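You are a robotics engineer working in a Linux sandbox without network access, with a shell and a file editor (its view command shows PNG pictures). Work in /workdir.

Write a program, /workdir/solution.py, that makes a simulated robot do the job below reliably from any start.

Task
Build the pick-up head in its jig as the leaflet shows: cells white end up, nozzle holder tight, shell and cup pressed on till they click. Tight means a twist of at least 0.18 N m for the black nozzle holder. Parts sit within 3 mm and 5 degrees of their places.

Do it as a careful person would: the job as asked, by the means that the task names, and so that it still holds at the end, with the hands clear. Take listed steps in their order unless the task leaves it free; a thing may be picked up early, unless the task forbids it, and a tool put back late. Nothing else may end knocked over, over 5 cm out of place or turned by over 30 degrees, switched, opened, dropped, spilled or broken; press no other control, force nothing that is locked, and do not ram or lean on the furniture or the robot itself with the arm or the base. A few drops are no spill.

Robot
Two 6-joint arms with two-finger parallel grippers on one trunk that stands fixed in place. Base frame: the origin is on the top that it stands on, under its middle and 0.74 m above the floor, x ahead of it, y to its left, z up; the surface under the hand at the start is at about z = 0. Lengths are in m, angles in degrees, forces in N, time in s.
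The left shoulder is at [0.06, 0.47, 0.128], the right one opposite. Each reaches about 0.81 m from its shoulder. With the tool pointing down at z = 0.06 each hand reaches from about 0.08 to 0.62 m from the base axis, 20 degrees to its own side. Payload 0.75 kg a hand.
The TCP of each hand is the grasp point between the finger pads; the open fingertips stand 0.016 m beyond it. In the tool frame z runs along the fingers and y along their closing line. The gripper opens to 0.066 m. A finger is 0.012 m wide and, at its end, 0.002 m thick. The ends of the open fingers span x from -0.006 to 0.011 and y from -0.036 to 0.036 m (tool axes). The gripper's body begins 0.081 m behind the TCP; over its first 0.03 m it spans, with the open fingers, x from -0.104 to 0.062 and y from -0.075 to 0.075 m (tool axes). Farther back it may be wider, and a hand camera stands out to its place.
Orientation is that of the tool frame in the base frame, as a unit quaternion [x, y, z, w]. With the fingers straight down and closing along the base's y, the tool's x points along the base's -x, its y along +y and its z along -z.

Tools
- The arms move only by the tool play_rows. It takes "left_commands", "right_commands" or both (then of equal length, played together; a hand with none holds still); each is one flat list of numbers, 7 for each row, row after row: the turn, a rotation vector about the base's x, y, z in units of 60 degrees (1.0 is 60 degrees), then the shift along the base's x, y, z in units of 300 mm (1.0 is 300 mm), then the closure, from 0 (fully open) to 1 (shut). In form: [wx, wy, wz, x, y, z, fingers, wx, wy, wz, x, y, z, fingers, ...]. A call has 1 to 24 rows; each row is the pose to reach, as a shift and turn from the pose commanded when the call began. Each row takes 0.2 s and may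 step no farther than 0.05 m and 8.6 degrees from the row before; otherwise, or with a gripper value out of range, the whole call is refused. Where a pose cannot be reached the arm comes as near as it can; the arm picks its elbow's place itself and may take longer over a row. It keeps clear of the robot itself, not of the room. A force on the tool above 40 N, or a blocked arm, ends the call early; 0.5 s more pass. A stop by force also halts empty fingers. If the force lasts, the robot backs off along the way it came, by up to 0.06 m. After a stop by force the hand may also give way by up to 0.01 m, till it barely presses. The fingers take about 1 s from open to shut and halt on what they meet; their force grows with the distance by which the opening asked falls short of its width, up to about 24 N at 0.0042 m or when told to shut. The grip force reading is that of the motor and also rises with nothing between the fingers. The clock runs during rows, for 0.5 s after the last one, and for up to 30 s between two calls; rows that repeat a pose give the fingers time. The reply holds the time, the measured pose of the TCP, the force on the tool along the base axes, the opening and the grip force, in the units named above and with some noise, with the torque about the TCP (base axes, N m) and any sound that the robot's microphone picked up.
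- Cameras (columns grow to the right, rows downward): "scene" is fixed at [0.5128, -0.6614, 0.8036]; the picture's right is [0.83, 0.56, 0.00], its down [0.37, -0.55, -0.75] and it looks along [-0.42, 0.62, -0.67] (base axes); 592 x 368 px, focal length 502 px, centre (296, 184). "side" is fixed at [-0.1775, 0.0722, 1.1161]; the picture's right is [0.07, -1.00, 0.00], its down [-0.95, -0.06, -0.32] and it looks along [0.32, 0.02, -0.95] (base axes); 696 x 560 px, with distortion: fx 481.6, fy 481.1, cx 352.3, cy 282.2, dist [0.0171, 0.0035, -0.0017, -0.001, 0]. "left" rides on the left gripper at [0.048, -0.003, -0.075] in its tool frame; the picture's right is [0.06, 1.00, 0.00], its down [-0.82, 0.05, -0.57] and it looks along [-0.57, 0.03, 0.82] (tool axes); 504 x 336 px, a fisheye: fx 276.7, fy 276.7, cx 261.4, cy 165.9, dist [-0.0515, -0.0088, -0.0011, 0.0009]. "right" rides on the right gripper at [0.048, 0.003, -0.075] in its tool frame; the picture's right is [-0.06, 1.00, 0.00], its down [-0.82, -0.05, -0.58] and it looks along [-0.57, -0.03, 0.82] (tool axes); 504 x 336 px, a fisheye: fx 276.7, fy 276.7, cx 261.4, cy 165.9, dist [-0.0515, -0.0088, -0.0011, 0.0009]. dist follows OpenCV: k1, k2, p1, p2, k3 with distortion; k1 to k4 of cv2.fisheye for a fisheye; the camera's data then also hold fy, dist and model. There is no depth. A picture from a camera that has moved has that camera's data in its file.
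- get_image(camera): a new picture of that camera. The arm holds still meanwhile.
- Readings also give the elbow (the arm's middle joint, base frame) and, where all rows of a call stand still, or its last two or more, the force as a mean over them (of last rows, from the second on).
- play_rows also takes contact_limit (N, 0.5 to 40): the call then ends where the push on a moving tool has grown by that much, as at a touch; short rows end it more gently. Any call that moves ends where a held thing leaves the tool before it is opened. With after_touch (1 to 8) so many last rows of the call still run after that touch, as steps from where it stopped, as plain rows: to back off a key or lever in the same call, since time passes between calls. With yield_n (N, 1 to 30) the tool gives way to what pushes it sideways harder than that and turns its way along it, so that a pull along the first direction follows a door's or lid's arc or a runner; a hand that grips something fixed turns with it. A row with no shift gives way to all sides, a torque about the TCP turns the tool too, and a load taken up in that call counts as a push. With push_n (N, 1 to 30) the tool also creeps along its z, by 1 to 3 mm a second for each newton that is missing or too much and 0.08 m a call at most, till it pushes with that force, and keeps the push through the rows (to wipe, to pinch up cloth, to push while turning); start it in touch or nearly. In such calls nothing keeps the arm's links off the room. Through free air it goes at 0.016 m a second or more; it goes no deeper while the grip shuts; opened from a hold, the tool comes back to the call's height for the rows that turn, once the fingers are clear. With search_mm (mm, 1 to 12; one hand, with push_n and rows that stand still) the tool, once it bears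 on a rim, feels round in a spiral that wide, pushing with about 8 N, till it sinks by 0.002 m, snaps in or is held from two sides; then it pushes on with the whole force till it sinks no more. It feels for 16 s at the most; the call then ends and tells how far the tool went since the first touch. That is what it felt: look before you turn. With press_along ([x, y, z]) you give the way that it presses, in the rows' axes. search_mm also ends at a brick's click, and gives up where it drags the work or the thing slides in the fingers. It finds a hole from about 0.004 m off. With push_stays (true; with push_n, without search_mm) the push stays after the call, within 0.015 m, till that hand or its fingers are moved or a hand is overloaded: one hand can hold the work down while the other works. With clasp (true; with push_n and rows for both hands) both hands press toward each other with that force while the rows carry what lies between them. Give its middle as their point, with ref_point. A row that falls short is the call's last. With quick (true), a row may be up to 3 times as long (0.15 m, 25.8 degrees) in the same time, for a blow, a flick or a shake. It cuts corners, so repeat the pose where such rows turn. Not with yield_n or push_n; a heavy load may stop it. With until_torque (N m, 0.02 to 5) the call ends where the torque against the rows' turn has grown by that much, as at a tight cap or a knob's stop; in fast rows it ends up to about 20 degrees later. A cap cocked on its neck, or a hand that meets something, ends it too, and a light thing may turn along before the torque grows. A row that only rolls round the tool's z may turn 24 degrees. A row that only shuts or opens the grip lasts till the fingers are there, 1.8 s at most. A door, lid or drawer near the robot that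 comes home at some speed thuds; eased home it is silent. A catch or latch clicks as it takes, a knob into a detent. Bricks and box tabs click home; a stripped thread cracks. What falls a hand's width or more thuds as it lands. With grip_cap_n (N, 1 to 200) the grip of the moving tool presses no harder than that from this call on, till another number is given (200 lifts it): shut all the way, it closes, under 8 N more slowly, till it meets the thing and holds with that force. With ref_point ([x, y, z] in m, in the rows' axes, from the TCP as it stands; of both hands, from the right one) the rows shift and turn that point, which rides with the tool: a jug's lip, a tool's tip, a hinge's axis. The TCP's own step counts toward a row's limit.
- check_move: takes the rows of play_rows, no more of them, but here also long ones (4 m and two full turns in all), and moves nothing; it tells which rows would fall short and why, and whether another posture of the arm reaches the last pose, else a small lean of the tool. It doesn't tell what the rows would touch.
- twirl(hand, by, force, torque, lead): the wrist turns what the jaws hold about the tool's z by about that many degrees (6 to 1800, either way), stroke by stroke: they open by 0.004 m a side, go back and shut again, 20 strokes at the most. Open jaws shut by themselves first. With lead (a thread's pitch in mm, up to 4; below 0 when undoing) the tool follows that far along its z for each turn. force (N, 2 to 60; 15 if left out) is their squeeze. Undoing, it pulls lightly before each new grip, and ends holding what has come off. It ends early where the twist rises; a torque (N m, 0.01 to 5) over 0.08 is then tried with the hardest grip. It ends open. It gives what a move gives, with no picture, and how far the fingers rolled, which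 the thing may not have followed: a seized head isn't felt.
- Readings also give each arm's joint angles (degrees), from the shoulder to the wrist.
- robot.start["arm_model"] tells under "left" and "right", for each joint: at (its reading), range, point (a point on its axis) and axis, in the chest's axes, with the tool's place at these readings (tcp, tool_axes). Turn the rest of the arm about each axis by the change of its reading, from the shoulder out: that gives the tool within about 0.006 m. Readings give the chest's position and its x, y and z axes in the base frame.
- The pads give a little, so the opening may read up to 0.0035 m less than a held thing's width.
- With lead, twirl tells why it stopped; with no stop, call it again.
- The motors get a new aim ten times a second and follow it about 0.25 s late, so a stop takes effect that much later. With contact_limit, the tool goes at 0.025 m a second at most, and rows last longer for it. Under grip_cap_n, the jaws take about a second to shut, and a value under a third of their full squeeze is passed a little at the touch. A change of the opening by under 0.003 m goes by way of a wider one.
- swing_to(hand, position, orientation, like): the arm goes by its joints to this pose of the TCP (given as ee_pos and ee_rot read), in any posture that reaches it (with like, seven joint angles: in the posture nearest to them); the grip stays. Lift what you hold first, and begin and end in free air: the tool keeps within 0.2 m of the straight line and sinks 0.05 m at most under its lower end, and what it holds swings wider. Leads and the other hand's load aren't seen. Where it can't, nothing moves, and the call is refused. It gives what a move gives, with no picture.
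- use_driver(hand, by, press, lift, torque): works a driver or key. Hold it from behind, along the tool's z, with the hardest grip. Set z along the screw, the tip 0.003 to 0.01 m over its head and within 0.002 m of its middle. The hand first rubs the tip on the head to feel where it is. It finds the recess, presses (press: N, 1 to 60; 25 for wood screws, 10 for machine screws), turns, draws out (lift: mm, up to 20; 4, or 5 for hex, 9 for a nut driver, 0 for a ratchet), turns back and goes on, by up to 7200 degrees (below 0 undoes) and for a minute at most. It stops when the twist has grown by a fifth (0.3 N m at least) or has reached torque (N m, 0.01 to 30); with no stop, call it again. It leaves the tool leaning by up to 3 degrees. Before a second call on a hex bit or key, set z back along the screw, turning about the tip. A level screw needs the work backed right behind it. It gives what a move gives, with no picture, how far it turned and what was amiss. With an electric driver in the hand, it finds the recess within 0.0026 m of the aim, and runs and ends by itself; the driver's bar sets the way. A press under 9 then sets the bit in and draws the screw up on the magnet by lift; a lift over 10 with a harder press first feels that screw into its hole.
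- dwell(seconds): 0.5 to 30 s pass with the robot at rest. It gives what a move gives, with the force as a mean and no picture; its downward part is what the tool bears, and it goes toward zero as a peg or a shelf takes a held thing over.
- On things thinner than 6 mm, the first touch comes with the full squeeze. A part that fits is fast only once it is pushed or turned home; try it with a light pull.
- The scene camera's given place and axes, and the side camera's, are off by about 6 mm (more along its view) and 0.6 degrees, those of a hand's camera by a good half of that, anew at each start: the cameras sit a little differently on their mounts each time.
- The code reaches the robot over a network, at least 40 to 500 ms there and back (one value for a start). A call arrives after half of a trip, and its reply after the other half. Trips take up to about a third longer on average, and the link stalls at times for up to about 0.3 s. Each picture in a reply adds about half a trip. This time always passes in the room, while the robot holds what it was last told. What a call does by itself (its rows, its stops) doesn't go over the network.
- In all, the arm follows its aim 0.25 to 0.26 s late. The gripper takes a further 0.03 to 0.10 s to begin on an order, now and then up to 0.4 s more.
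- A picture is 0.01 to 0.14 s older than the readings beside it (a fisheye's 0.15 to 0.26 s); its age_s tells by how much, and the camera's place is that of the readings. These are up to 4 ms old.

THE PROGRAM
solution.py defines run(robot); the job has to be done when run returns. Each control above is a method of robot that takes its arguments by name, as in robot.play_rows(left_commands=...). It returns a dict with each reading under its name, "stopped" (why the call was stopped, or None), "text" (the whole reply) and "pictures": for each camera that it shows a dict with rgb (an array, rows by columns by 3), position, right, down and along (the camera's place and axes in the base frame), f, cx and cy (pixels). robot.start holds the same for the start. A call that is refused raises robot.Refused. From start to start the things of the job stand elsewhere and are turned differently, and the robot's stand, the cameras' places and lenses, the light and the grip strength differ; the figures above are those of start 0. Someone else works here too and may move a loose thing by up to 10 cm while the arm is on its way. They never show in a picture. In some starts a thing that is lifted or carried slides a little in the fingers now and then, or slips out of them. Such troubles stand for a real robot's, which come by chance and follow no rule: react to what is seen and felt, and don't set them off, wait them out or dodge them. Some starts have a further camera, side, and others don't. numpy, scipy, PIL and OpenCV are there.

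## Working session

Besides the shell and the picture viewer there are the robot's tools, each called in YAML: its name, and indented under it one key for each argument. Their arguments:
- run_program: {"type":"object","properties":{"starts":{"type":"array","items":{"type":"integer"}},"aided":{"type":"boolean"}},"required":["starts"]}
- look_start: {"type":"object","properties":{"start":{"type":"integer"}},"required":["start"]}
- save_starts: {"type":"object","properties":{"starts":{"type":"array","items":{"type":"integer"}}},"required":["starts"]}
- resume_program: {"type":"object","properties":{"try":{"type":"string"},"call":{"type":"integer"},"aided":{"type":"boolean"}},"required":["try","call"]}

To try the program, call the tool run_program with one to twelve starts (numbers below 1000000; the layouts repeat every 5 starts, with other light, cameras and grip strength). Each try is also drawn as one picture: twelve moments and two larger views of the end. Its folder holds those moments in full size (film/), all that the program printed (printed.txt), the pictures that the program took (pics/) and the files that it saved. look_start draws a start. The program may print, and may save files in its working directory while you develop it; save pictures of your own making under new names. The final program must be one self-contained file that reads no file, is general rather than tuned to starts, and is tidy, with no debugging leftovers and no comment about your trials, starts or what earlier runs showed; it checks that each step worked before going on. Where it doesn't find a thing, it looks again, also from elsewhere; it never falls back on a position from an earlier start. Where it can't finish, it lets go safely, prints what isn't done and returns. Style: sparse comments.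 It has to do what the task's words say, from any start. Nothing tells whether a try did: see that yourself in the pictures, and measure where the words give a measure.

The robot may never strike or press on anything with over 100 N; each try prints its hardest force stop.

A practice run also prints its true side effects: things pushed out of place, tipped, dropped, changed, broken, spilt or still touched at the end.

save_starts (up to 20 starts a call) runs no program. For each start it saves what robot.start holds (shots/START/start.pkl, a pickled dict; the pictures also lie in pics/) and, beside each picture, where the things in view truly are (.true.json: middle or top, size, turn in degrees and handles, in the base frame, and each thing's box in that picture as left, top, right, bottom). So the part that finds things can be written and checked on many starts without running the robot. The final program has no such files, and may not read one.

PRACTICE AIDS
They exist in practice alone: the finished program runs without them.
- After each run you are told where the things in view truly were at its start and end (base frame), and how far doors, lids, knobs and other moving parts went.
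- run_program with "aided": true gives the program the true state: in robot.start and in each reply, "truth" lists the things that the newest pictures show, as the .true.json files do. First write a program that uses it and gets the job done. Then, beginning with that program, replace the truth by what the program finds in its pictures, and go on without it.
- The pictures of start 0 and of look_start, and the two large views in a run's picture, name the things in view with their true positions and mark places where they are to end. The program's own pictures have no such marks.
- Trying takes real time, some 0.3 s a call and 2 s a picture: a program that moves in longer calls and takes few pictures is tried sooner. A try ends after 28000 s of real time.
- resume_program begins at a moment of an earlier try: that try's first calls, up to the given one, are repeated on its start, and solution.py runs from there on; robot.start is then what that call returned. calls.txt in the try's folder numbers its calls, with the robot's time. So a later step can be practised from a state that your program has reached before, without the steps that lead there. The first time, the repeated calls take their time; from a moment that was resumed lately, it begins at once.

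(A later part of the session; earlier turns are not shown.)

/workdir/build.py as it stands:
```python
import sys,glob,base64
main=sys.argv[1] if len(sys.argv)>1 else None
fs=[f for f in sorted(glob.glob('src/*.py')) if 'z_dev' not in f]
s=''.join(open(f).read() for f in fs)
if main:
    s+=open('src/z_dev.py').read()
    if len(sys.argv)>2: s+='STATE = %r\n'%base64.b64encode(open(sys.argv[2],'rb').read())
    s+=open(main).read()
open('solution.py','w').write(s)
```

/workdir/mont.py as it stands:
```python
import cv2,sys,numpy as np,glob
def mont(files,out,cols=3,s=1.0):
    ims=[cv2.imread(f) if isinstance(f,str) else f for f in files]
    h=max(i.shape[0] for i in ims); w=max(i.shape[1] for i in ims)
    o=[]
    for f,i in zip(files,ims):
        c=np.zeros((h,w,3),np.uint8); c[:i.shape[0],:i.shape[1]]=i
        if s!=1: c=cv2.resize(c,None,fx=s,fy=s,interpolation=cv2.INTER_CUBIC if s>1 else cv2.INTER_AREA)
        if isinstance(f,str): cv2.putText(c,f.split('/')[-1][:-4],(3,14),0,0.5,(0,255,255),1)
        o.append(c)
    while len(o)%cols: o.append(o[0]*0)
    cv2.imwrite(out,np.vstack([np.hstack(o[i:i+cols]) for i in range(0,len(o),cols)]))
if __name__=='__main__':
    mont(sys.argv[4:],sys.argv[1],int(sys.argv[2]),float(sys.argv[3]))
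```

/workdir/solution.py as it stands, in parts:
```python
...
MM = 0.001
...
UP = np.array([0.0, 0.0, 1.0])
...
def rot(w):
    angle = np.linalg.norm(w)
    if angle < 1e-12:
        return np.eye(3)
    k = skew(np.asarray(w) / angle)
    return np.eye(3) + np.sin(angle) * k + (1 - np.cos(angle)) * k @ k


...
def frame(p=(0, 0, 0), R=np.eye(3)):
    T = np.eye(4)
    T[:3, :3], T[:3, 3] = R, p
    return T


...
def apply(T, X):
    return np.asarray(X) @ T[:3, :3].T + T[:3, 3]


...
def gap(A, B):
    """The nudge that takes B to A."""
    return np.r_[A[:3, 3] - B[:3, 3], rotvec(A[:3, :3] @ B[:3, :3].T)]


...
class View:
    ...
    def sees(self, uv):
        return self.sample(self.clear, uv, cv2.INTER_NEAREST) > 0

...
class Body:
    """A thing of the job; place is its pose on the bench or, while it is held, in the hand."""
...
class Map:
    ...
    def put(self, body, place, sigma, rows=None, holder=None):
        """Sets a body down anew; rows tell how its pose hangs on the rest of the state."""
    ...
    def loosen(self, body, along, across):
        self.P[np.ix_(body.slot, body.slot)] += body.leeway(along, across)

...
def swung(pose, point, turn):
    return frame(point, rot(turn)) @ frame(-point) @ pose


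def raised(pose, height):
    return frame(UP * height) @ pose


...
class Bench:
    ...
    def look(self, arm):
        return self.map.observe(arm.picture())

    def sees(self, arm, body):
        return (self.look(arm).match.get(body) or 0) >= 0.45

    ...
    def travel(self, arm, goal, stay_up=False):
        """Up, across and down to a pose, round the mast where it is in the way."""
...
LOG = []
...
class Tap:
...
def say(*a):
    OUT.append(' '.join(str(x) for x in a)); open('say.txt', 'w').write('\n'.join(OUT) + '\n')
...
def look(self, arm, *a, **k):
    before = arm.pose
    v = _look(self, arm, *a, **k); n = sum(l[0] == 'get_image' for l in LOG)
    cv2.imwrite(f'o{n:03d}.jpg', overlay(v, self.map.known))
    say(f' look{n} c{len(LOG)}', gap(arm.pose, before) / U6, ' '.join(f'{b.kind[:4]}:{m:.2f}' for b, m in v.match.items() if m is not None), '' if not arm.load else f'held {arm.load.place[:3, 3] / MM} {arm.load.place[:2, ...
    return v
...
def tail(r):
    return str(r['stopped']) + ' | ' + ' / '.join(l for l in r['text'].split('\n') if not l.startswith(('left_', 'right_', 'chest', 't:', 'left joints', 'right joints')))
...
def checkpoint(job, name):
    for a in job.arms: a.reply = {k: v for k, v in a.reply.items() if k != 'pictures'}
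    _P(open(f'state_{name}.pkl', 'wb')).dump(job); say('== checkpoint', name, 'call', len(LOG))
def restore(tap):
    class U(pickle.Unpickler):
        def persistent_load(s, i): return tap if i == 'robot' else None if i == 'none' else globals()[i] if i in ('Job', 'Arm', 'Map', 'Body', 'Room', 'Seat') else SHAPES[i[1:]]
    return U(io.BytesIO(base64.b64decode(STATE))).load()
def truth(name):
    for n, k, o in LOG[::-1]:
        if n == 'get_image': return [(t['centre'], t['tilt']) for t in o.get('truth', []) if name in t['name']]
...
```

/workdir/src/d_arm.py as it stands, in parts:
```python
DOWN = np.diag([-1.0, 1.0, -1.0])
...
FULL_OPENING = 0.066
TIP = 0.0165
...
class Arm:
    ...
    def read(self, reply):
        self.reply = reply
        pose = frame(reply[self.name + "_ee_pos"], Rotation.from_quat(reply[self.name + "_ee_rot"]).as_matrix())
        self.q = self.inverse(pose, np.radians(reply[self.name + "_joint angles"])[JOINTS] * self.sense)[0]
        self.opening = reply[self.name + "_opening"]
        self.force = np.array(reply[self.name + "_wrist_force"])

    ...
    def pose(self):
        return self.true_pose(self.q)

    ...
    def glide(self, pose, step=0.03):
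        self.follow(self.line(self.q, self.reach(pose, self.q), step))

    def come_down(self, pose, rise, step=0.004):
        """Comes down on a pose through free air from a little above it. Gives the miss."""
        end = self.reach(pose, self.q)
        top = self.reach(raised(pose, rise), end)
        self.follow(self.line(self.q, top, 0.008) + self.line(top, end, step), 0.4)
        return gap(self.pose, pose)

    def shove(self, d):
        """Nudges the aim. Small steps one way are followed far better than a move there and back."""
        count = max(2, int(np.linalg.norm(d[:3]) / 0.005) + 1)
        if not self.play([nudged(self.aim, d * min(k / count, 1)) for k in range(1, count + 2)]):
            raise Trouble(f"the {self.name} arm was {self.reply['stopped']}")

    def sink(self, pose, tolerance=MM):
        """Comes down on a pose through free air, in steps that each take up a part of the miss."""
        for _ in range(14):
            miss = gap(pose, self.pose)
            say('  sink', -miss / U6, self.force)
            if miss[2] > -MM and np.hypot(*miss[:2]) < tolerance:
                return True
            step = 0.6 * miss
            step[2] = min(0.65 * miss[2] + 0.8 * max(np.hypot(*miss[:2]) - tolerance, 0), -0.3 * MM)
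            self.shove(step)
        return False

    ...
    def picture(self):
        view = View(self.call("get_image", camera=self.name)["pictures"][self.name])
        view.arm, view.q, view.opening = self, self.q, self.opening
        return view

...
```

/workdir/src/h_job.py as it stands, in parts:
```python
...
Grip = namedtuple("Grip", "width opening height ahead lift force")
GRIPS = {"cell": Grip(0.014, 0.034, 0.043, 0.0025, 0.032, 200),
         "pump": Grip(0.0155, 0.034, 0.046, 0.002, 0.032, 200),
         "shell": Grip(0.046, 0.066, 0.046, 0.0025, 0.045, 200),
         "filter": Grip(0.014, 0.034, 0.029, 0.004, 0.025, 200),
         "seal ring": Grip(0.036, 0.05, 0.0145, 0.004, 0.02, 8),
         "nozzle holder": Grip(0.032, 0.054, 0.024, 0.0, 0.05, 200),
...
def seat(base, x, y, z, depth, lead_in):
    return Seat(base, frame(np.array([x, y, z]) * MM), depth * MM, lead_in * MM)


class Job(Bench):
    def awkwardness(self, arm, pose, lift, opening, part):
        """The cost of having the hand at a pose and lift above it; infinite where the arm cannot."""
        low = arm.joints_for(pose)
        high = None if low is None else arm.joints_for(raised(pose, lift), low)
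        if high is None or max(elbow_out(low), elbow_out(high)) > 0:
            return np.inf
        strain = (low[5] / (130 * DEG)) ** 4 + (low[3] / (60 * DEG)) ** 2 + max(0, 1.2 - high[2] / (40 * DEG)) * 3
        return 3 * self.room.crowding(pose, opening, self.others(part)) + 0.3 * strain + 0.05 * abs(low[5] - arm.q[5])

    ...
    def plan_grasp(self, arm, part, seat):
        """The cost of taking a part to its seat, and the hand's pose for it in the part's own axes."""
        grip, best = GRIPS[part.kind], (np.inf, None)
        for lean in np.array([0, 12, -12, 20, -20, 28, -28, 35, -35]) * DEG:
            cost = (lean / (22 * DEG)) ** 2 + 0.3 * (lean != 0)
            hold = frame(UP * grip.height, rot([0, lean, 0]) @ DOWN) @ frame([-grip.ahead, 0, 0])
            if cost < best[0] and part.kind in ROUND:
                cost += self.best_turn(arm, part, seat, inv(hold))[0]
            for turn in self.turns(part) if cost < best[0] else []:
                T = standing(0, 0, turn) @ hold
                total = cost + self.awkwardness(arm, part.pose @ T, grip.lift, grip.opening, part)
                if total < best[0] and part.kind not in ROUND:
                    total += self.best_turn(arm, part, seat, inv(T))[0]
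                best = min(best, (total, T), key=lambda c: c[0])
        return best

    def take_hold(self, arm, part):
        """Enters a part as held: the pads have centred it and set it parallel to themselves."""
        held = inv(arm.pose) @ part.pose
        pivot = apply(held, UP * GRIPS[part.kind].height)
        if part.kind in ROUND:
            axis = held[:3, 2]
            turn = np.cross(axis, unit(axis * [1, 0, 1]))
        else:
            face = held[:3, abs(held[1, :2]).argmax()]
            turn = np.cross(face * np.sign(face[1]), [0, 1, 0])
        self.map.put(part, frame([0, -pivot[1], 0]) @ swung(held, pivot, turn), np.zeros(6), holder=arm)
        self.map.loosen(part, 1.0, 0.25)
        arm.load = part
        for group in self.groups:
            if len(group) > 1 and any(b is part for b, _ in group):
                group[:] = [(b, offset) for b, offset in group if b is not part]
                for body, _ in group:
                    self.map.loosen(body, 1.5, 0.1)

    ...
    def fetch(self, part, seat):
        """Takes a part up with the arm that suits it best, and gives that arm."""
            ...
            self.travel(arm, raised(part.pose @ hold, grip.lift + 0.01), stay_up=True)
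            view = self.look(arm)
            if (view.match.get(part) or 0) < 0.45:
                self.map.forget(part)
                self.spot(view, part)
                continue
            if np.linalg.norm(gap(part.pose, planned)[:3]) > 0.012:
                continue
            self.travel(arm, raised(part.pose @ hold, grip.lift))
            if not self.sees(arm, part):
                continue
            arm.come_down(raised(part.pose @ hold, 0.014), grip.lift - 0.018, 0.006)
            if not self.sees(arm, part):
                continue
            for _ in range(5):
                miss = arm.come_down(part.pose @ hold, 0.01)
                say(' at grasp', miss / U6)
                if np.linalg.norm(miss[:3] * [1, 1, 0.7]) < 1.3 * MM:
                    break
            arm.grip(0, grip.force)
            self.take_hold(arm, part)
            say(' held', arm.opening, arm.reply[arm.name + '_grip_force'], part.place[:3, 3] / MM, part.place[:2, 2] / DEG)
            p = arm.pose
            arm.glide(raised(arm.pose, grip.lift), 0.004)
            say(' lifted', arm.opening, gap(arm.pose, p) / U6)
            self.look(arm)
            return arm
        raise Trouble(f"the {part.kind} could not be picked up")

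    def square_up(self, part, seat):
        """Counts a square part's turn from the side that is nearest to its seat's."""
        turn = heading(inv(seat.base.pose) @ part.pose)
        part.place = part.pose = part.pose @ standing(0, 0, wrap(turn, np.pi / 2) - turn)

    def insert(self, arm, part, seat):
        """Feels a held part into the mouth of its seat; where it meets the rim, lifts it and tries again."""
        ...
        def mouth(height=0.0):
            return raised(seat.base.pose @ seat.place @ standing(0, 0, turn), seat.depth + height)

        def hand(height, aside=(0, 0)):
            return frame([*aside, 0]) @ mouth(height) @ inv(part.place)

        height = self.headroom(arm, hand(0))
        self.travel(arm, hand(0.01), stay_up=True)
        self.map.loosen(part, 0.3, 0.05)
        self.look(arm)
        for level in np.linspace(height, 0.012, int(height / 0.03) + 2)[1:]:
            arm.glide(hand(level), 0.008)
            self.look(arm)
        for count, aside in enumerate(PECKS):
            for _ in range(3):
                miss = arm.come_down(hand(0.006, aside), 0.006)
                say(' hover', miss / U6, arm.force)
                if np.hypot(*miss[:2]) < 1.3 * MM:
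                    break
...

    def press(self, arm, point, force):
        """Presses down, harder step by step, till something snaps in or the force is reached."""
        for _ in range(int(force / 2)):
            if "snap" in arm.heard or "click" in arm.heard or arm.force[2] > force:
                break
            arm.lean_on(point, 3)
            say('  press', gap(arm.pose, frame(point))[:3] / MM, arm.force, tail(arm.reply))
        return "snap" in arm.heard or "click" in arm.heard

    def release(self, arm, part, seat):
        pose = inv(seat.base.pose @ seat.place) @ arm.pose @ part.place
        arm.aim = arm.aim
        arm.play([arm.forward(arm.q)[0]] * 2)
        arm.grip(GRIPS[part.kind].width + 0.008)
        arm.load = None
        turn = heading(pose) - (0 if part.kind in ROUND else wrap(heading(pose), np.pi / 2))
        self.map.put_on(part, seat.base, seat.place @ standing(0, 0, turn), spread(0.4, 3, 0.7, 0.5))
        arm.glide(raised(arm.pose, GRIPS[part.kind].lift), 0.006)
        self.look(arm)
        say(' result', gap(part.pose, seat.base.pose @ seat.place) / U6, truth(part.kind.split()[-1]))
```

resume_program:
  try: "017_start0"
  call: 201
  aided: true

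```text
start 0: the program ran to its end; ended at 367 s after 51 calls; force stops 0; side effects: none; picture: runs/022_start0/film.png
truly, at the start (base frame, m): purple cell middle [0.015, 0.256, 0.029], turned 103.0 degrees; purple cell middle [0.026, 0.212, 0.029], turned 103.0 degrees; small air pump middle [0.036, 0.168, 0.03], turned 103.0 degrees; yellow filter middle [0.046, 0.124, 0.016], turned 103.0 degrees; green seal ring middle [0.171, -0.023, 0.015], turned 82.0 degrees; white shell middle [0.164, 0.212, 0.035], turned -95.0 degrees; black nozzle holder middle [0.117, -0.131, 0.026], turned 128.0 degrees; red suction cup middle [0.211, -0.146, 0.009], turned 115.0 degrees; leaflet middle [0.439, -0.53, 0.133], turned -90.0 degrees; white sample box right lid wing middle [0.201, -0.499, 0.002], turned to 0.0 degrees (shut 90.0, open 0.0); white sample box right back ear middle [0.212, -0.6, 0.002], turned to 0.0 degrees (shut 90.0, open 0.0); white sample box right side middle [0.212, -0.702, 0.002], turned to -0.0 degrees (shut 90.0, open 0.0); white sample box lid middle [0.1, -0.502, 0.002], turned to -0.0 degrees (shut 90.0, open 0.0); white sample box lid flap middle [0.1, -0.41, 0.002], turned to 0.0 degrees (shut 90.0, open 0.0); white sample box back wall middle [0.1, -0.599, 0.002], turned to -0.0 degrees (shut 90.0, open 0.0); grey end plate middle [0.14, 0.09, 0.018], turned -90.0 degrees
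truly, at the end (base frame, m): yellow filter middle [0.14, 0.09, 0.088], turned 119.0 degrees; green seal ring middle [0.14, 0.09, 0.088], turned 84.0 degrees; white shell middle [0.14, 0.09, 0.055], turned -90.0 degrees; black nozzle holder middle [0.117, -0.131, 0.026], turned 128.0 degrees; red suction cup middle [0.211, -0.146, 0.009], turned 115.0 degrees; grey end plate middle [0.14, 0.09, 0.018], turned -90.0 degrees; seal rest middle [0.167, -0.025, 0.008], turned -98.0 degrees; parts block middle [0.031, 0.193, 0.007], turned -77.0 degrees; leaflet middle [0.439, -0.53, 0.133], turned -90.0 degrees; white sample box right lid wing middle [0.201, -0.499, 0.002], turned to 0.0 degrees (shut 90.0, open 0.0); leaflet middle [0.425, -0.046, 0.133], turned -83.0 degrees; white sample box lid flap middle [0.1, -0.41, 0.002], turned to 0.0 degrees (shut 90.0, open 0.0); white sample box lid middle [0.1, -0.502, 0.002], turned to -0.0 degrees (shut 90.0, open 0.0); white sample box right back ear middle [0.212, -0.6, 0.002], turned to 0.0 degrees (shut 90.0, open 0.0); white sample box back wall middle [0.1, -0.599, 0.002], turned to -0.0 degrees (shut 90.0, open 0.0); white sample box right side middle [0.212, -0.702, 0.002], turned to -0.0 degrees (shut 90.0, open 0.0)
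truly, parts that move: white sample box right lid wing turns from 90 (shut) to 0 (open) degrees: 0 at the start, 0 to 0 on the way, 0 at the end; white sample box right back ear turns from 90 (shut) to 0 (open) degrees: 0 at the start, 0 to 0 on the way, 0 at the end; white sample box right side turns from 90 (shut) to 0 (open) degrees: -0 at the start, -0 to -0 on the way, -0 at the end; white sample box lid turns from 90 (shut) to 0 (open) degrees: -0 at the start, -0 to -0 on the way, -0 at the end; white sample box lid flap turns from 90 (shut) to 0 (open) degrees: 0 at the start, 0 to 0 on the way, 0 at the end; white sample box back wall turns from 90 (shut) to 0 (open) degrees: -0 at the start, -0 to -0 on the way, -0 at the end
```

```bash
cd /workdir; cat runs/022_start0/say.txt | cut -c1-150; ls runs/022_start0/pics | tail -6 | tr '\n' ' '
```

```text
 look1 c2 [-1.4  -0.02  0.12  0.07 -0.1   0.21] jig:0.94 seal:0.97 nozz:0.87 cup:0.94 
 look2 c4 [-0.5  -0.33 -0.58  0.14 -0.14 -0.06] jig:0.87 seal:0.85 nozz:0.90 cup:0.93 
  sink [ 0.9   0.26 21.57  0.5   0.18  0.06] [ 1.6 -2.1  2.5]
  sink [0.87 1.84 5.9  0.24 0.2  0.16] [ 0.6 -2.9  3. ]
  sink [0.78 1.98 1.07 0.4  0.22 0.2 ] [-0.7  4.7  1.4]
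  sink [ 0.79 -0.03 -0.88  0.04 -0.08  0.26] [-0.1  2.1  0.4]
push 316.4 0.043 0.0 [168.58 -33.2   25.31] [ 1.7 -6.1  0.8] None | 
 look3 c9 [ 0.03 -0.14 -0.08 -0.04 -0.01 -0.01] jig:0.80 seal:0.72 
[([0.165, -0.025, 0.015], 0)] [([0.167, -0.024, 0.008], 0)]
 look4 c12 [ 0.08  0.01 -0.04 -0.04  0.03  0.01] jig:0.84 seal:0.85 
  sink [-1.82  1.05 11.71  0.36  0.42 -0.19] [-0.3 -1.   2. ]
  sink [-1.7   0.03  3.45  0.23  0.37  0.14] [ 0.  -1.6  2. ]
  sink [-0.09  0.72  1.41  0.24  0.19  0.21] [-0.2 -3.8  1.5]
  sink [0.01 0.61 0.91 0.24 0.19 0.21] [ 1.1 -1.7  1.1]
 look5 c16 [ 0.09 -0.07  0.08  0.03 -0.01 -0.02] jig:0.83 seal:0.73 
[([0.165, -0.025, 0.015], 0)] [([0.167, -0.024, 0.008], 0)]
  step [0.11 0.43 8.86] [ 1.1 -1.7  1.1] None | 
  step [-0.1   0.62  7.43] [-0.2  3.2  1.2] None | 
  step [0.11 0.2  6.04] [-1.2  2.6  1.6] None | 
  step [0.22 0.38 4.01] [-1.9  6.5  0.4] None | 
  step [ 0.32 -0.42  3.64] [-0.6  0.8  1.2] None | 
  step [ 0.43 -0.93  3.17] [ 0.4 -3.3  1.8] None | 
  step [ 0.43 -0.45  1.46] [ 0.4 -4.2  3.2] None | 
  step [ 0.43 -0.46  1.36] [-0.4 -0.1  4.4] None | 
 look6 c24 [ 0.32  0.32 -0.38 -0.11  0.08  0.04] jig:0.72 seal:0.56 
[([0.163, -0.026, 0.015], 13)] [([0.167, -0.025, 0.008], 0)]
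grip 336.1 0.0045 23.7 [157.33 -37.72  28.19] [ 1.3 -8.9  7.2] None | 
[ 1.63 15.6  17.06]
lift 338.6 0.0045 24.2 [156.42 -36.73  48.03] [ 0.2 -0.1 -4.2] None | 
 look7 c27 [ 0.17  0.04  0.08 -0.01 -0.04 -0.04] seal:0.72 jig:0.83 held [ 1.87 15.1  16.87] [12.91 -1.19]
[([0.163, -0.024, 0.035], 14)] [([0.167, -0.025, 0.008], 0)]
 look8 c29 [ 0.7  -0.29  0.58  0.16 -0.03 -0.05] seal:0.79 rack:0.97 jig:0.93 shel:1.00 filt:0.86 held [ 1.53 15.08 17.08] [14.32 -2.09]
 look9 c31 [-0.04 -0.05 -0.07  0.02  0.03 -0.07] seal:0.88 rack:0.96 jig:0.95 shel:1.00 filt:0.80 held [ 1.38 15.11 17.25] [15.   -3.12]
  sink [ 0.79  1.09 11.16 -0.45 -1.06  0.46] [-0.1  1.3  0.1]
  sink [ 0.21  0.99  4.63  0.18 -0.37 -0.17] [-0.2  1.2  1.5]
  sink [ 0.39 -1.11  2.49 -0.17  0.03  0.26] [-0.3 -2.8  2.1]
  sink [ 0.47  0.65 -0.16 -0.01  0.03  0.28] [-0.2 -3.3  1.7]
 look10 c35 [-0.16  0.16 -0.08  0.03  0.04  0.01] seal:0.86 rack:0.99 jig:0.96 shel:1.00 filt:0.38 held [ 1.28 15.16 17.41] [15.34 -3.9 ]
== checkpoint over call 35
  step [ 0.1   0.78 12.42] [-0.2 -3.3  1.7] None | 
  step [ 0.09  0.79 11.89] [ 0.4 -1.3  1.7] None | 
  step [-0.    0.38 10.9 ] [-0.3  1.7  1.4] None | 
  step [ 0.32 -0.13 10.33] [ 0.8 -1.2  3.3] None | 
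  step [ 0.22 -0.56  9.25] [ 0.5 -1.1  2.6] None | 
  step [-0.28 -1.26  7.95] [ 1.2 -1.   2.3] None | 
  step [-0.59 -0.48  5.94] [ 0.8 -1.7  2.7] None | 
  step [-0.49 -0.7   4.64] [-0.1 -1.5  2.8] None | 
  step [-0.5   0.19  3.1 ] [-0.5 -0.1  2. ] None | 
  step [-0.29  0.26  1.32] [ 0.2 -1.3  3.4] None | 
  step [-0.38 -0.46 -0.07] [ 0.  -1.8  3.5] None | 
  step [-0.38 -0.46 -0.27] [ 0.  -2.   5.3] None | 
 look11 c47 [-0.15  0.09  0.   -0.    0.05  0.  ] seal:0.77 jig:0.95 rack:0.83 shel:1.00 filt:0.86 held [ 1.22 15.2  17.57] [15.52 -4.3 ]
[([0.139, 0.09, 0.092], 8)] [([0.139, 0.09, 0.088], 0)]
open 364.7 0.0097 0.0 [130.63  78.33 107.09] [-0.3 -2.   7.6] None | 
[([0.14, 0.09, 0.088], 19)] [([0.14, 0.09, 0.088], 0)]
[([0.14, 0.09, 0.088], 19)] [([0.14, 0.09, 0.088], 0)]
288_left.json 288_left.png 290_left.json 290_left.png 292_left.json 292_left.png 
```

```bash
cd /workdir; python3 - <<'E'
import cv2,numpy as np,glob
from mont import mont
ims=[cv2.convertScaleAbs(cv2.imread('runs/022_start0/o%03d.jpg'%i)[60:400,300:760],alpha=1.7) for i in (4,5,6,7,10,11)]
ims+=[cv2.resize(cv2.convertScaleAbs(cv2.imread('runs/022_start0/pics/%d_left.png'%i)[30:200,150:380],alpha=1.5),None,fx=2,fy=2,interpolation=cv2.INTER_CUBIC) for i in (290,292)]
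im=cv2.imread('runs/022_start0/o008.jpg'); print(im.shape)
ims.append(cv2.convertScaleAbs(im[330:670,300:760],alpha=1.7))
mont(ims,'v/a.png',3,1.2)
E
```

```text
(672, 1008, 3)
```

View /workdir/v/a.png

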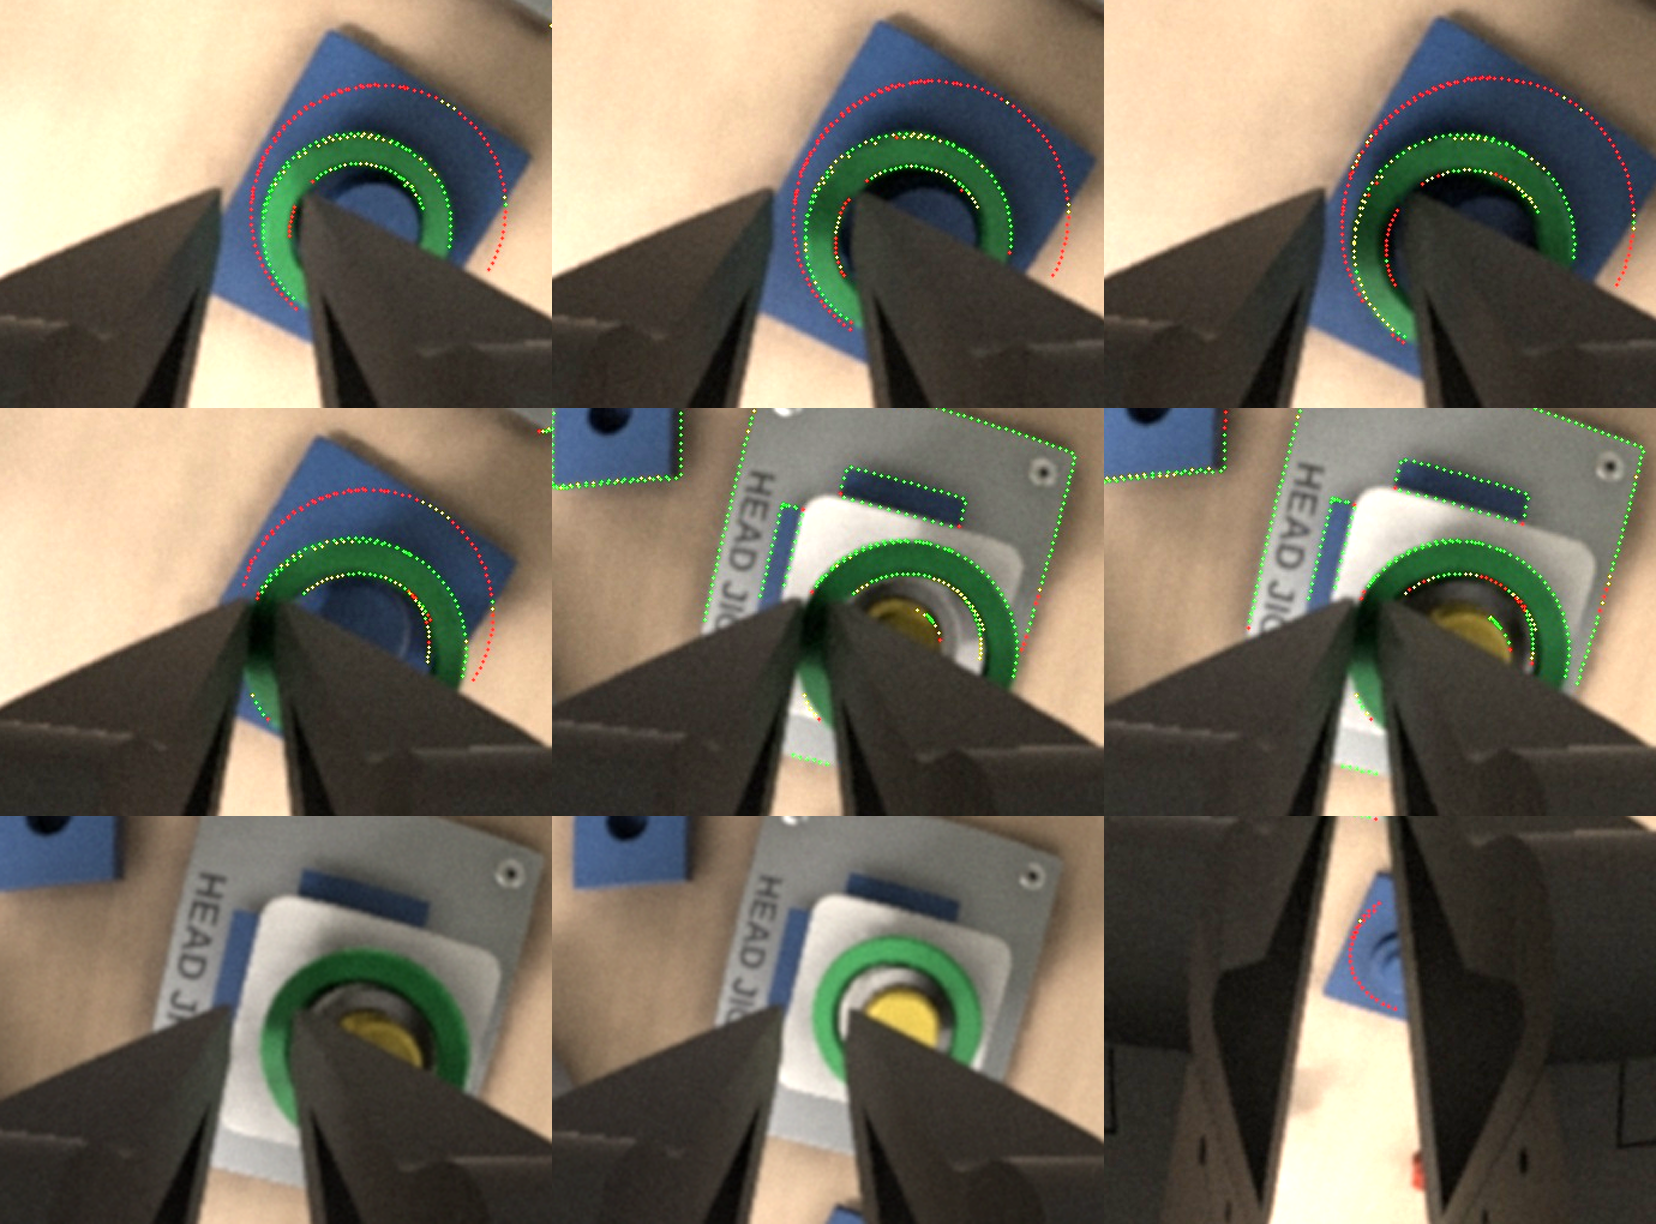

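View /workdir/runs/022_start0/film.png

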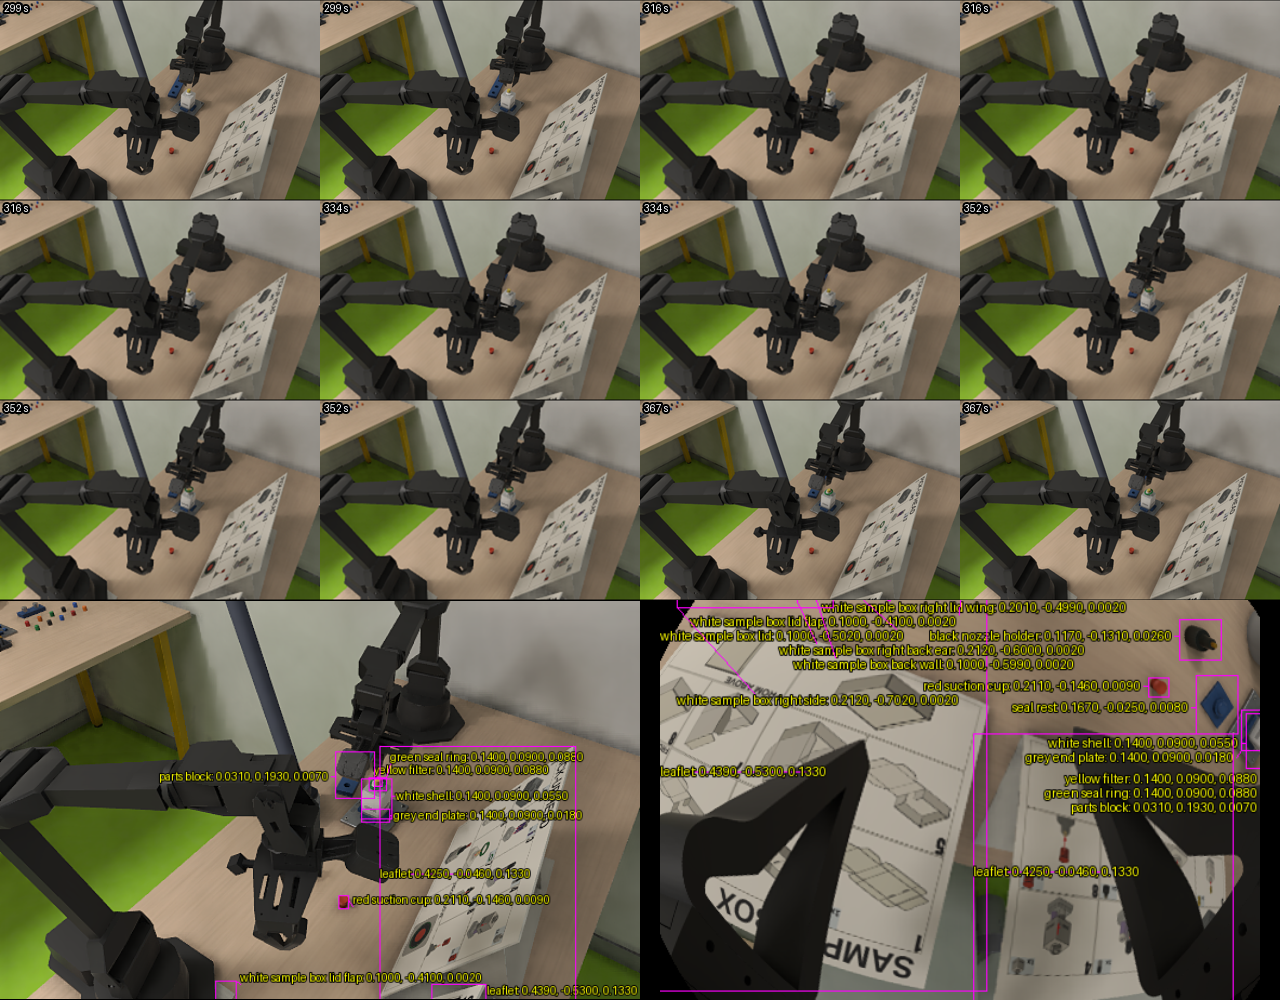

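```bash
cd /workdir; python3 - <<'E'
s=open('src/d_arm.py').read()
a=s.index('    def come_down'); b=s.index('    def shove')
s=s[:a]+s[b:]
s=s.replace('''            if miss[2] > -MM and np.hypot(*miss[:2]) < tolerance:
                return True
''','''            if miss[2] > -0.8 * tolerance and np.hypot(*miss[:2]) < tolerance:
                return True
''')
open('src/d_arm.py','w').write(s)

s=open('src/h_job.py').read()
s=s.replace('''"seal ring": Grip(0.036, 0.05, 0.0145, 0.004, 0.02, 8),''','''"seal ring": Grip(0.0045, 0.066, 0.0025, 0.005, 0.025, 200),''')
s=s.replace('''class Job(Bench):
''','''def hold_on(part, lean):
    """The hand's pose in a part's own axes. The ring would squash, so it is pinched by the top of its wall."""
    grip = GRIPS[part.kind]
    point = np.array([grip.ahead, 0, 0])
    if part.kind == "seal ring":
        sunk = min(0.012, (part.height - grip.height) / (abs(np.sin(lean)) + 1e-9))
        point += [np.sign(lean) * (sunk / 2 - 0.006), RING_WALL, TIP + sunk / 2 * abs(np.tan(lean))]
    return frame(UP * grip.height, rot([0, lean, 0]) @ DOWN) @ frame(-point)


class Job(Bench):
''')
s=s.replace('''PECKS =''','''RING_WALL = 0.0152
PECKS =''')
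s=s.replace('''hold = frame(UP * grip.height, rot([0, lean, 0]) @ DOWN) @ frame([-grip.ahead, 0, 0])''','''hold = hold_on(part, lean)''')
s=s.replace('''        self.map.put(part, frame([0, -pivot[1], 0]) @ swung(held, pivot, turn), np.zeros(6), holder=arm)
        self.map.loosen(part, 1.0, 0.25)
''','''        aside = RING_WALL * (part is self.ring) - pivot[1]
        self.map.put(part, frame([0, aside, 0]) @ swung(held, pivot, turn), np.zeros(6), holder=arm)
        self.map.loosen(part, 0.6 if part is self.ring else 1.0, 0.25)
''')
a=s.index('            self.travel(arm, raised(part.pose @ hold, grip.lift))\n'); b=s.index('            arm.grip(0, grip.force)')
s=s[:a]+'''            self.travel(arm, raised(part.pose @ hold, grip.lift))
            if not self.sees(arm, part):
                continue
            if part is self.ring:
                self.widen_gap(arm, hold)
            arm.sink(raised(part.pose @ hold, 0.01), 1.5 * MM)
            if not self.sees(arm, part):
                continue
            arm.sink(raised(part.pose @ hold, 0.004), 0.8 * MM)
            arm.sink(part.pose @ hold, 0.8 * MM)
'''+s[b:]
s=s.replace('''    def square_up(self''','''    def widen_gap(self, arm, hold):
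        """Pushes the ring against the pin of its rest, so that a finger fits in at the other side."""
        ring = self.ring
        if ring.pose[2, 3] > 0.006:
            arm.sink(ring.pose @ hold @ frame([0, 0.0045, 0.003]), 2 * MM)
            arm.grip(0.043)
            ring.place = frame(-0.007 * arm.pose[:3, 1]) @ ring.place
            self.map.loosen(ring, 2, 0.1)
            arm.glide(raised(arm.pose, 0.04), 0.008)
            self.look(arm)
        arm.closure = 1 - 0.012 / FULL_OPENING
        arm.glide(raised(ring.pose @ hold, 0.022), 0.008)
        self.look(arm)

    def square_up(self''')
a=s.index('        for level in np.linspace(height'); b=s.index('    def press(')
s=s[:a]+'''        for level in np.linspace(height, 0.022, int(height / 0.04) + 2)[1:]:
            arm.glide(hand(level), 0.008)
            self.look(arm)
        for aside in PECKS:
            arm.sink(hand(0.012, aside), 1.5 * MM)
            self.look(arm)
            arm.sink(hand(0.004, aside), 0.9 * MM)
            free = arm.force[2]
            for _ in range(30):
                miss = gap(arm.pose @ part.place, mouth())[:3] - [*aside, 0]
                say('  step', miss / MM, arm.force, tail(arm.reply))
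                if miss[2] < -seat.lead_in or arm.force[2] > free + 3:
                    break
                arm.shove(np.r_[-0.5 * miss[:2] * (miss[2] > -0.002), -0.0013, 0, 0, 0])
            if miss[2] < -min(0.5 * seat.lead_in, 0.004) or part is self.ring:
                return True
            self.map.loosen(part, 0.7, 0.1)
            arm.glide(hand(0.018), 0.008)
        return False

'''+s[b:]
s=s.replace("        arm.aim = arm.aim\n","")
s=s.replace("arm.grip(GRIPS[part.kind].width + 0.008)","arm.grip(arm.opening + min(0.008, arm.opening))")
s=s.replace('''        arm.glide(raised(arm.pose, GRIPS[part.kind].lift), 0.006)
        self.look(arm)
''','''        arm.glide(raised(arm.pose, GRIPS[part.kind].lift), 0.006)
        arm.grip(FULL_OPENING)
        self.look(arm)
''')
open('src/h_job.py','w').write(s)
E
cat > x_ring.py <<'E'
def run(robot):
    tap = Tap(robot)
    try:
        job = restore(tap); shell = job.shell
        for lean in (-0.4, 0.4):
            h = hold_on(job.ring, lean); say(apply(h, [[-0.001, 0, TIP], [0.011, 0, TIP]]) / MM)
        for part, s in ((job.ring, seat(shell, 0, 0, 56.1, 14, 3)), (job.holder, seat(shell, 0, 0, 61, 9, 8))):
            checkpoint(job, part.kind.split()[-1])
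            arm = job.fetch(part, s); arm.heard = ''
            say(truth(part.kind))
            say(job.insert(arm, part, s))
            arm.picture(); say(truth(part.kind))
            if part is job.holder: job.look(arm); checkpoint(job, 'twirl'); break
            job.release(arm, part, s)
            if truth('ring')[0][0][2] > 0.082: break
    finally: pickle.dump((robot.start, LOG), open('log.pkl', 'wb'))
E
python3 build.py x_ring.py runs/017_start0/state_ring.pkl; python3 -c "
from solution import *
for lean in (-0.4,0, 0.4):
    h = hold_on(Body('seal ring'), lean); print(apply(h, [[-0.001, 0, TIP], [0.011, 0, TIP]]) / MM)"
```

```text
[[  7.57 -15.2    7.17]
 [ -3.49 -15.2    2.5 ]]
[[  6.  -15.2   2.5]
 [ -6.  -15.2   2.5]]
[[  3.49 -15.2    2.5 ]
 [ -7.57 -15.2    7.17]]
```

resume_program:
  try: "017_start0"
  call: 201
  aided: true

```text
start 0: the program ran to its end; ended at 365 s after 49 calls; force stops 0; side effects: none; picture: runs/023_start0/film.png
truly, at the start (base frame, m): purple cell middle [0.015, 0.256, 0.029], turned 103.0 degrees; purple cell middle [0.026, 0.212, 0.029], turned 103.0 degrees; small air pump middle [0.036, 0.168, 0.03], turned 103.0 degrees; yellow filter middle [0.046, 0.124, 0.016], turned 103.0 degrees; green seal ring middle [0.171, -0.023, 0.015], turned 82.0 degrees; white shell middle [0.164, 0.212, 0.035], turned -95.0 degrees; black nozzle holder middle [0.117, -0.131, 0.026], turned 128.0 degrees; red suction cup middle [0.211, -0.146, 0.009], turned 115.0 degrees; leaflet middle [0.439, -0.53, 0.133], turned -90.0 degrees; white sample box right lid wing middle [0.201, -0.499, 0.002], turned to 0.0 degrees (shut 90.0, open 0.0); white sample box right back ear middle [0.212, -0.6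, 0.002], turned to 0.0 degrees (shut 90.0, open 0.0); white sample box right side middle [0.212, -0.702, 0.002], turned to -0.0 degrees (shut 90.0, open 0.0); white sample box lid middle [0.1, -0.502, 0.002], turned to -0.0 degrees (shut 90.0, open 0.0); white sample box lid flap middle [0.1, -0.41, 0.002], turned to 0.0 degrees (shut 90.0, open 0.0); white sample box back wall middle [0.1, -0.599, 0.002], turned to -0.0 degrees (shut 90.0, open 0.0); grey end plate middle [0.14, 0.09, 0.018], turned -90.0 degrees
truly, at the end (base frame, m): yellow filter middle [0.14, 0.09, 0.088], turned 118.0 degrees; green seal ring middle [0.14, 0.09, 0.088], turned 74.0 degrees; white shell middle [0.14, 0.09, 0.055], turned -90.0 degrees; black nozzle holder middle [0.117, -0.131, 0.026], turned 128.0 degrees; red suction cup middle [0.211, -0.146, 0.009], turned 115.0 degrees; grey end plate middle [0.14, 0.09, 0.018], turned -90.0 degrees; seal rest middle [0.167, -0.024, 0.008], turned -98.0 degrees; parts block middle [0.031, 0.193, 0.007], turned -77.0 degrees; leaflet middle [0.439, -0.53, 0.133], turned -90.0 degrees; white sample box right lid wing middle [0.201, -0.499, 0.002], turned to 0.0 degrees (shut 90.0, open 0.0); leaflet middle [0.425, -0.046, 0.133], turned -83.0 degrees; white sample box lid flap middle [0.1, -0.41, 0.002], turned to 0.0 degrees (shut 90.0, open 0.0); white sample box lid middle [0.1, -0.502, 0.002], turned to -0.0 degrees (shut 90.0, open 0.0); white sample box right back ear middle [0.212, -0.6, 0.002], turned to 0.0 degrees (shut 90.0, open 0.0); white sample box back wall middle [0.1, -0.599, 0.002], turned to -0.0 degrees (shut 90.0, open 0.0); white sample box right side middle [0.212, -0.702, 0.002], turned to -0.0 degrees (shut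 90.0, open 0.0)
truly, parts that move: white sample box right lid wing turns from 90 (shut) to 0 (open) degrees: 0 at the start, 0 to 0 on the way, 0 at the end; white sample box right back ear turns from 90 (shut) to 0 (open) degrees: 0 at the start, 0 to 0 on the way, 0 at the end; white sample box right side turns from 90 (shut) to 0 (open) degrees: -0 at the start, -0 to -0 on the way, -0 at the end; white sample box lid turns from 90 (shut) to 0 (open) degrees: -0 at the start, -0 to -0 on the way, -0 at the end; white sample box lid flap turns from 90 (shut) to 0 (open) degrees: 0 at the start, 0 to 0 on the way, 0 at the end; white sample box back wall turns from 90 (shut) to 0 (open) degrees: -0 at the start, -0 to -0 on the way, -0 at the end
```

```bash
cd /workdir; cat runs/023_start0/say.txt | cut -c1-150
```

```text
[[  8.4  -15.2    7.17]
 [ -2.65 -15.2    2.5 ]]
[[  2.65 -15.2    2.5 ]
 [ -8.4  -15.2    7.17]]
== checkpoint ring call 0
pick seal ring left 6.17 lean 11.999999999999986 yaw 287.61494483452725
 look1 c2 [-1.48  0.14  0.03  0.03 -0.04  0.09] seal:0.82 nozz:0.91 cup:0.97 
 look2 c4 [-0.63 -0.09 -0.18  0.05 -0.04 -0.04] seal:0.87 nozz:0.84 cup:1.00 
  sink [-3.42  0.59 25.58 -0.05  0.16  0.45] [ 1.5 -1.2  2.5]
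  sink [-2.75  0.57 10.06  0.06  0.02  0.34] [ 0.1 -1.1  3.4]
  sink [-0.65  0.13  4.02  0.24 -0.13  0.39] [ 0.3 -1.5  2.7]
  sink [ 1.43 -0.19  2.23 -0.11 -0.14 -0.16] [0.  0.  1.9]
  sink [ 1.33 -0.11  0.2   0.05 -0.11 -0.15] [ 0.8 -2.6  1.9]
 look3 c11 [ 0.24  0.01  0.11 -0.06 -0.03  0.06] seal:0.83 cup:0.97 
 look4 c13 [-0.13  0.15  0.14  0.09 -0.01 -0.05] jig:0.90 seal:0.83 cup:0.94 
  sink [-1.45  0.86 10.41  0.28  0.08 -0.18] [-0.4 -0.2  2. ]
  sink [-1.04  0.01  4.22  0.29  0.06 -0.13] [-0.8 -1.3  2.1]
  sink [-1.3   0.17 -0.93  0.04  0.08 -0.09] [-0.3 -3.   1.1]
 look5 c16 [-0.07 -0.01 -0.03 -0.   -0.04 -0.03] jig:0.94 seal:0.85 cup:1.00 
  sink [-1.36  0.11  5.03  0.04  0.04  0.04] [-0.3 -3.   1.1]
  sink [-0.08  0.01  3.86 -0.13 -0.02 -0.01] [-0.8 -0.4  1.9]
  sink [-0.03 -0.21  1.26 -0.13 -0.02  0.01] [-0.4 -0.1  2.4]
  sink [-0.02 -0.42  0.56 -0.13 -0.02  0.01] [-0.8 -0.9  1.7]
  sink [-0.02 -0.42  4.56 -0.13 -0.02  0.01] [-0.8 -0.9  1.7]
  sink [ 0.16 -0.34  2.19 -0.22  0.03  0.03] [-0.2 -1.4  2.6]
  sink [-0.01  1.52 -0.63  0.36  0.05  0.12] [-0.2  1.3  1.5]
  sink [ 0.19  1.71 -1.86  0.45 -0.02  0.13] [0.  1.6 0.2]
  sink [ 0.01  0.92 -1.93  0.29 -0.04  0.13] [-1.7  5.7  1.8]
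  sink [ 0.27  0.22 -1.97  0.04 -0.01  0.13] [-0.6  2.7  2.7]
 held 0.0057 24.3 [ 7.43 15.2  17.73] [-12.19  -0.  ]
 lifted 0.0057 [-0.15  2.71 16.13  0.81  0.02 -0.22]
 look6 c27 [ 0.09  0.01  0.02 -0.01 -0.02  0.03] seal:0.85 jig:0.87 cup:0.88 held [ 4.93 14.82 17.83] [-11.38   0.21]
[([0.166, -0.025, 0.031], 1)]
insert seal ring 9.17
 look7 c29 [ 0.83 -0.2   0.11 -0.08  0.01  0.04] seal:0.90 jig:0.86 shel:0.81 held [ 4.65 14.81 18.  ] [-11.09   0.06]
 look8 c31 [-0.01  0.05 -0.05 -0.08  0.02  0.01] seal:0.88 jig:0.85 shel:0.78 filt:0.80 held [ 4.6  14.82 18.08] [-10.93  -0.03]
  sink [ 0.22  0.33 10.85 -0.02  0.06  0.14] [ 0.  -0.6  3.3]
  sink [ 1.09 -0.04  3.35 -0.03  0.04  0.3 ] [ 0.  -1.   2.3]
  sink [ 1.38  0.92  0.27 -0.11  0.06  0.09] [ 0.3 -0.2  2.7]
  sink [ 0.96  0.61 -1.38  0.14 -0.01 -0.06] [0.5 1.7 0.2]
 look9 c35 [ 0.02  0.16 -0.12 -0.02 -0.01  0.01] seal:0.93 rack:0.75 jig:0.83 shel:0.86 filt:0.77 held [ 4.57 14.84 18.12] [-10.94  -0.07]
  sink [ 1.    0.73  6.4   0.14 -0.08 -0.04] [0.5 1.7 0.2]
  sink [ 0.44 -0.76  4.1   0.07 -0.17 -0.01] [ 0.  -0.5  1.8]
  sink [ 0.2  -0.49  1.93 -0.01 -0.11  0.01] [ 0.6 -1.   2.4]
  sink [ 0.23 -0.89  1.46 -0.17 -0.12  0.02] [ 0.8 -1.1  3.6]
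  sink [ 0.02 -0.4   0.22 -0.01 -0.11  0.03] [ 0.7 -1.3  2.4]
  step [ 0.06 -0.4   4.25] [ 0.7 -1.3  2.4] None | 
  step [-0.09  0.03  2.25] [ 0.9 -0.3  2.2] None | 
  step [-0.22  0.23  1.94] [ 1.3 -0.7  2.1] None | 
  step [ 0.05 -0.18  0.56] [ 0.4 -0.5  3. ] None | 
  step [ 0.06 -0.52  0.17] [-1.7  0.2  7.1] None | 
True
[([0.139, 0.089, 0.092], 2)]
 look11 c49 [-0.31  0.17 -0.15 -0.02 -0.11 -0.03] jig:0.88 shel:0.52 seal:0.47 filt:0.66 nozz:0.77 cup:0.96 
 result [  0.56  -0.3    6.55   0.31   0.28 -10.02] [([0.14, 0.09, 0.088], 15)]
```

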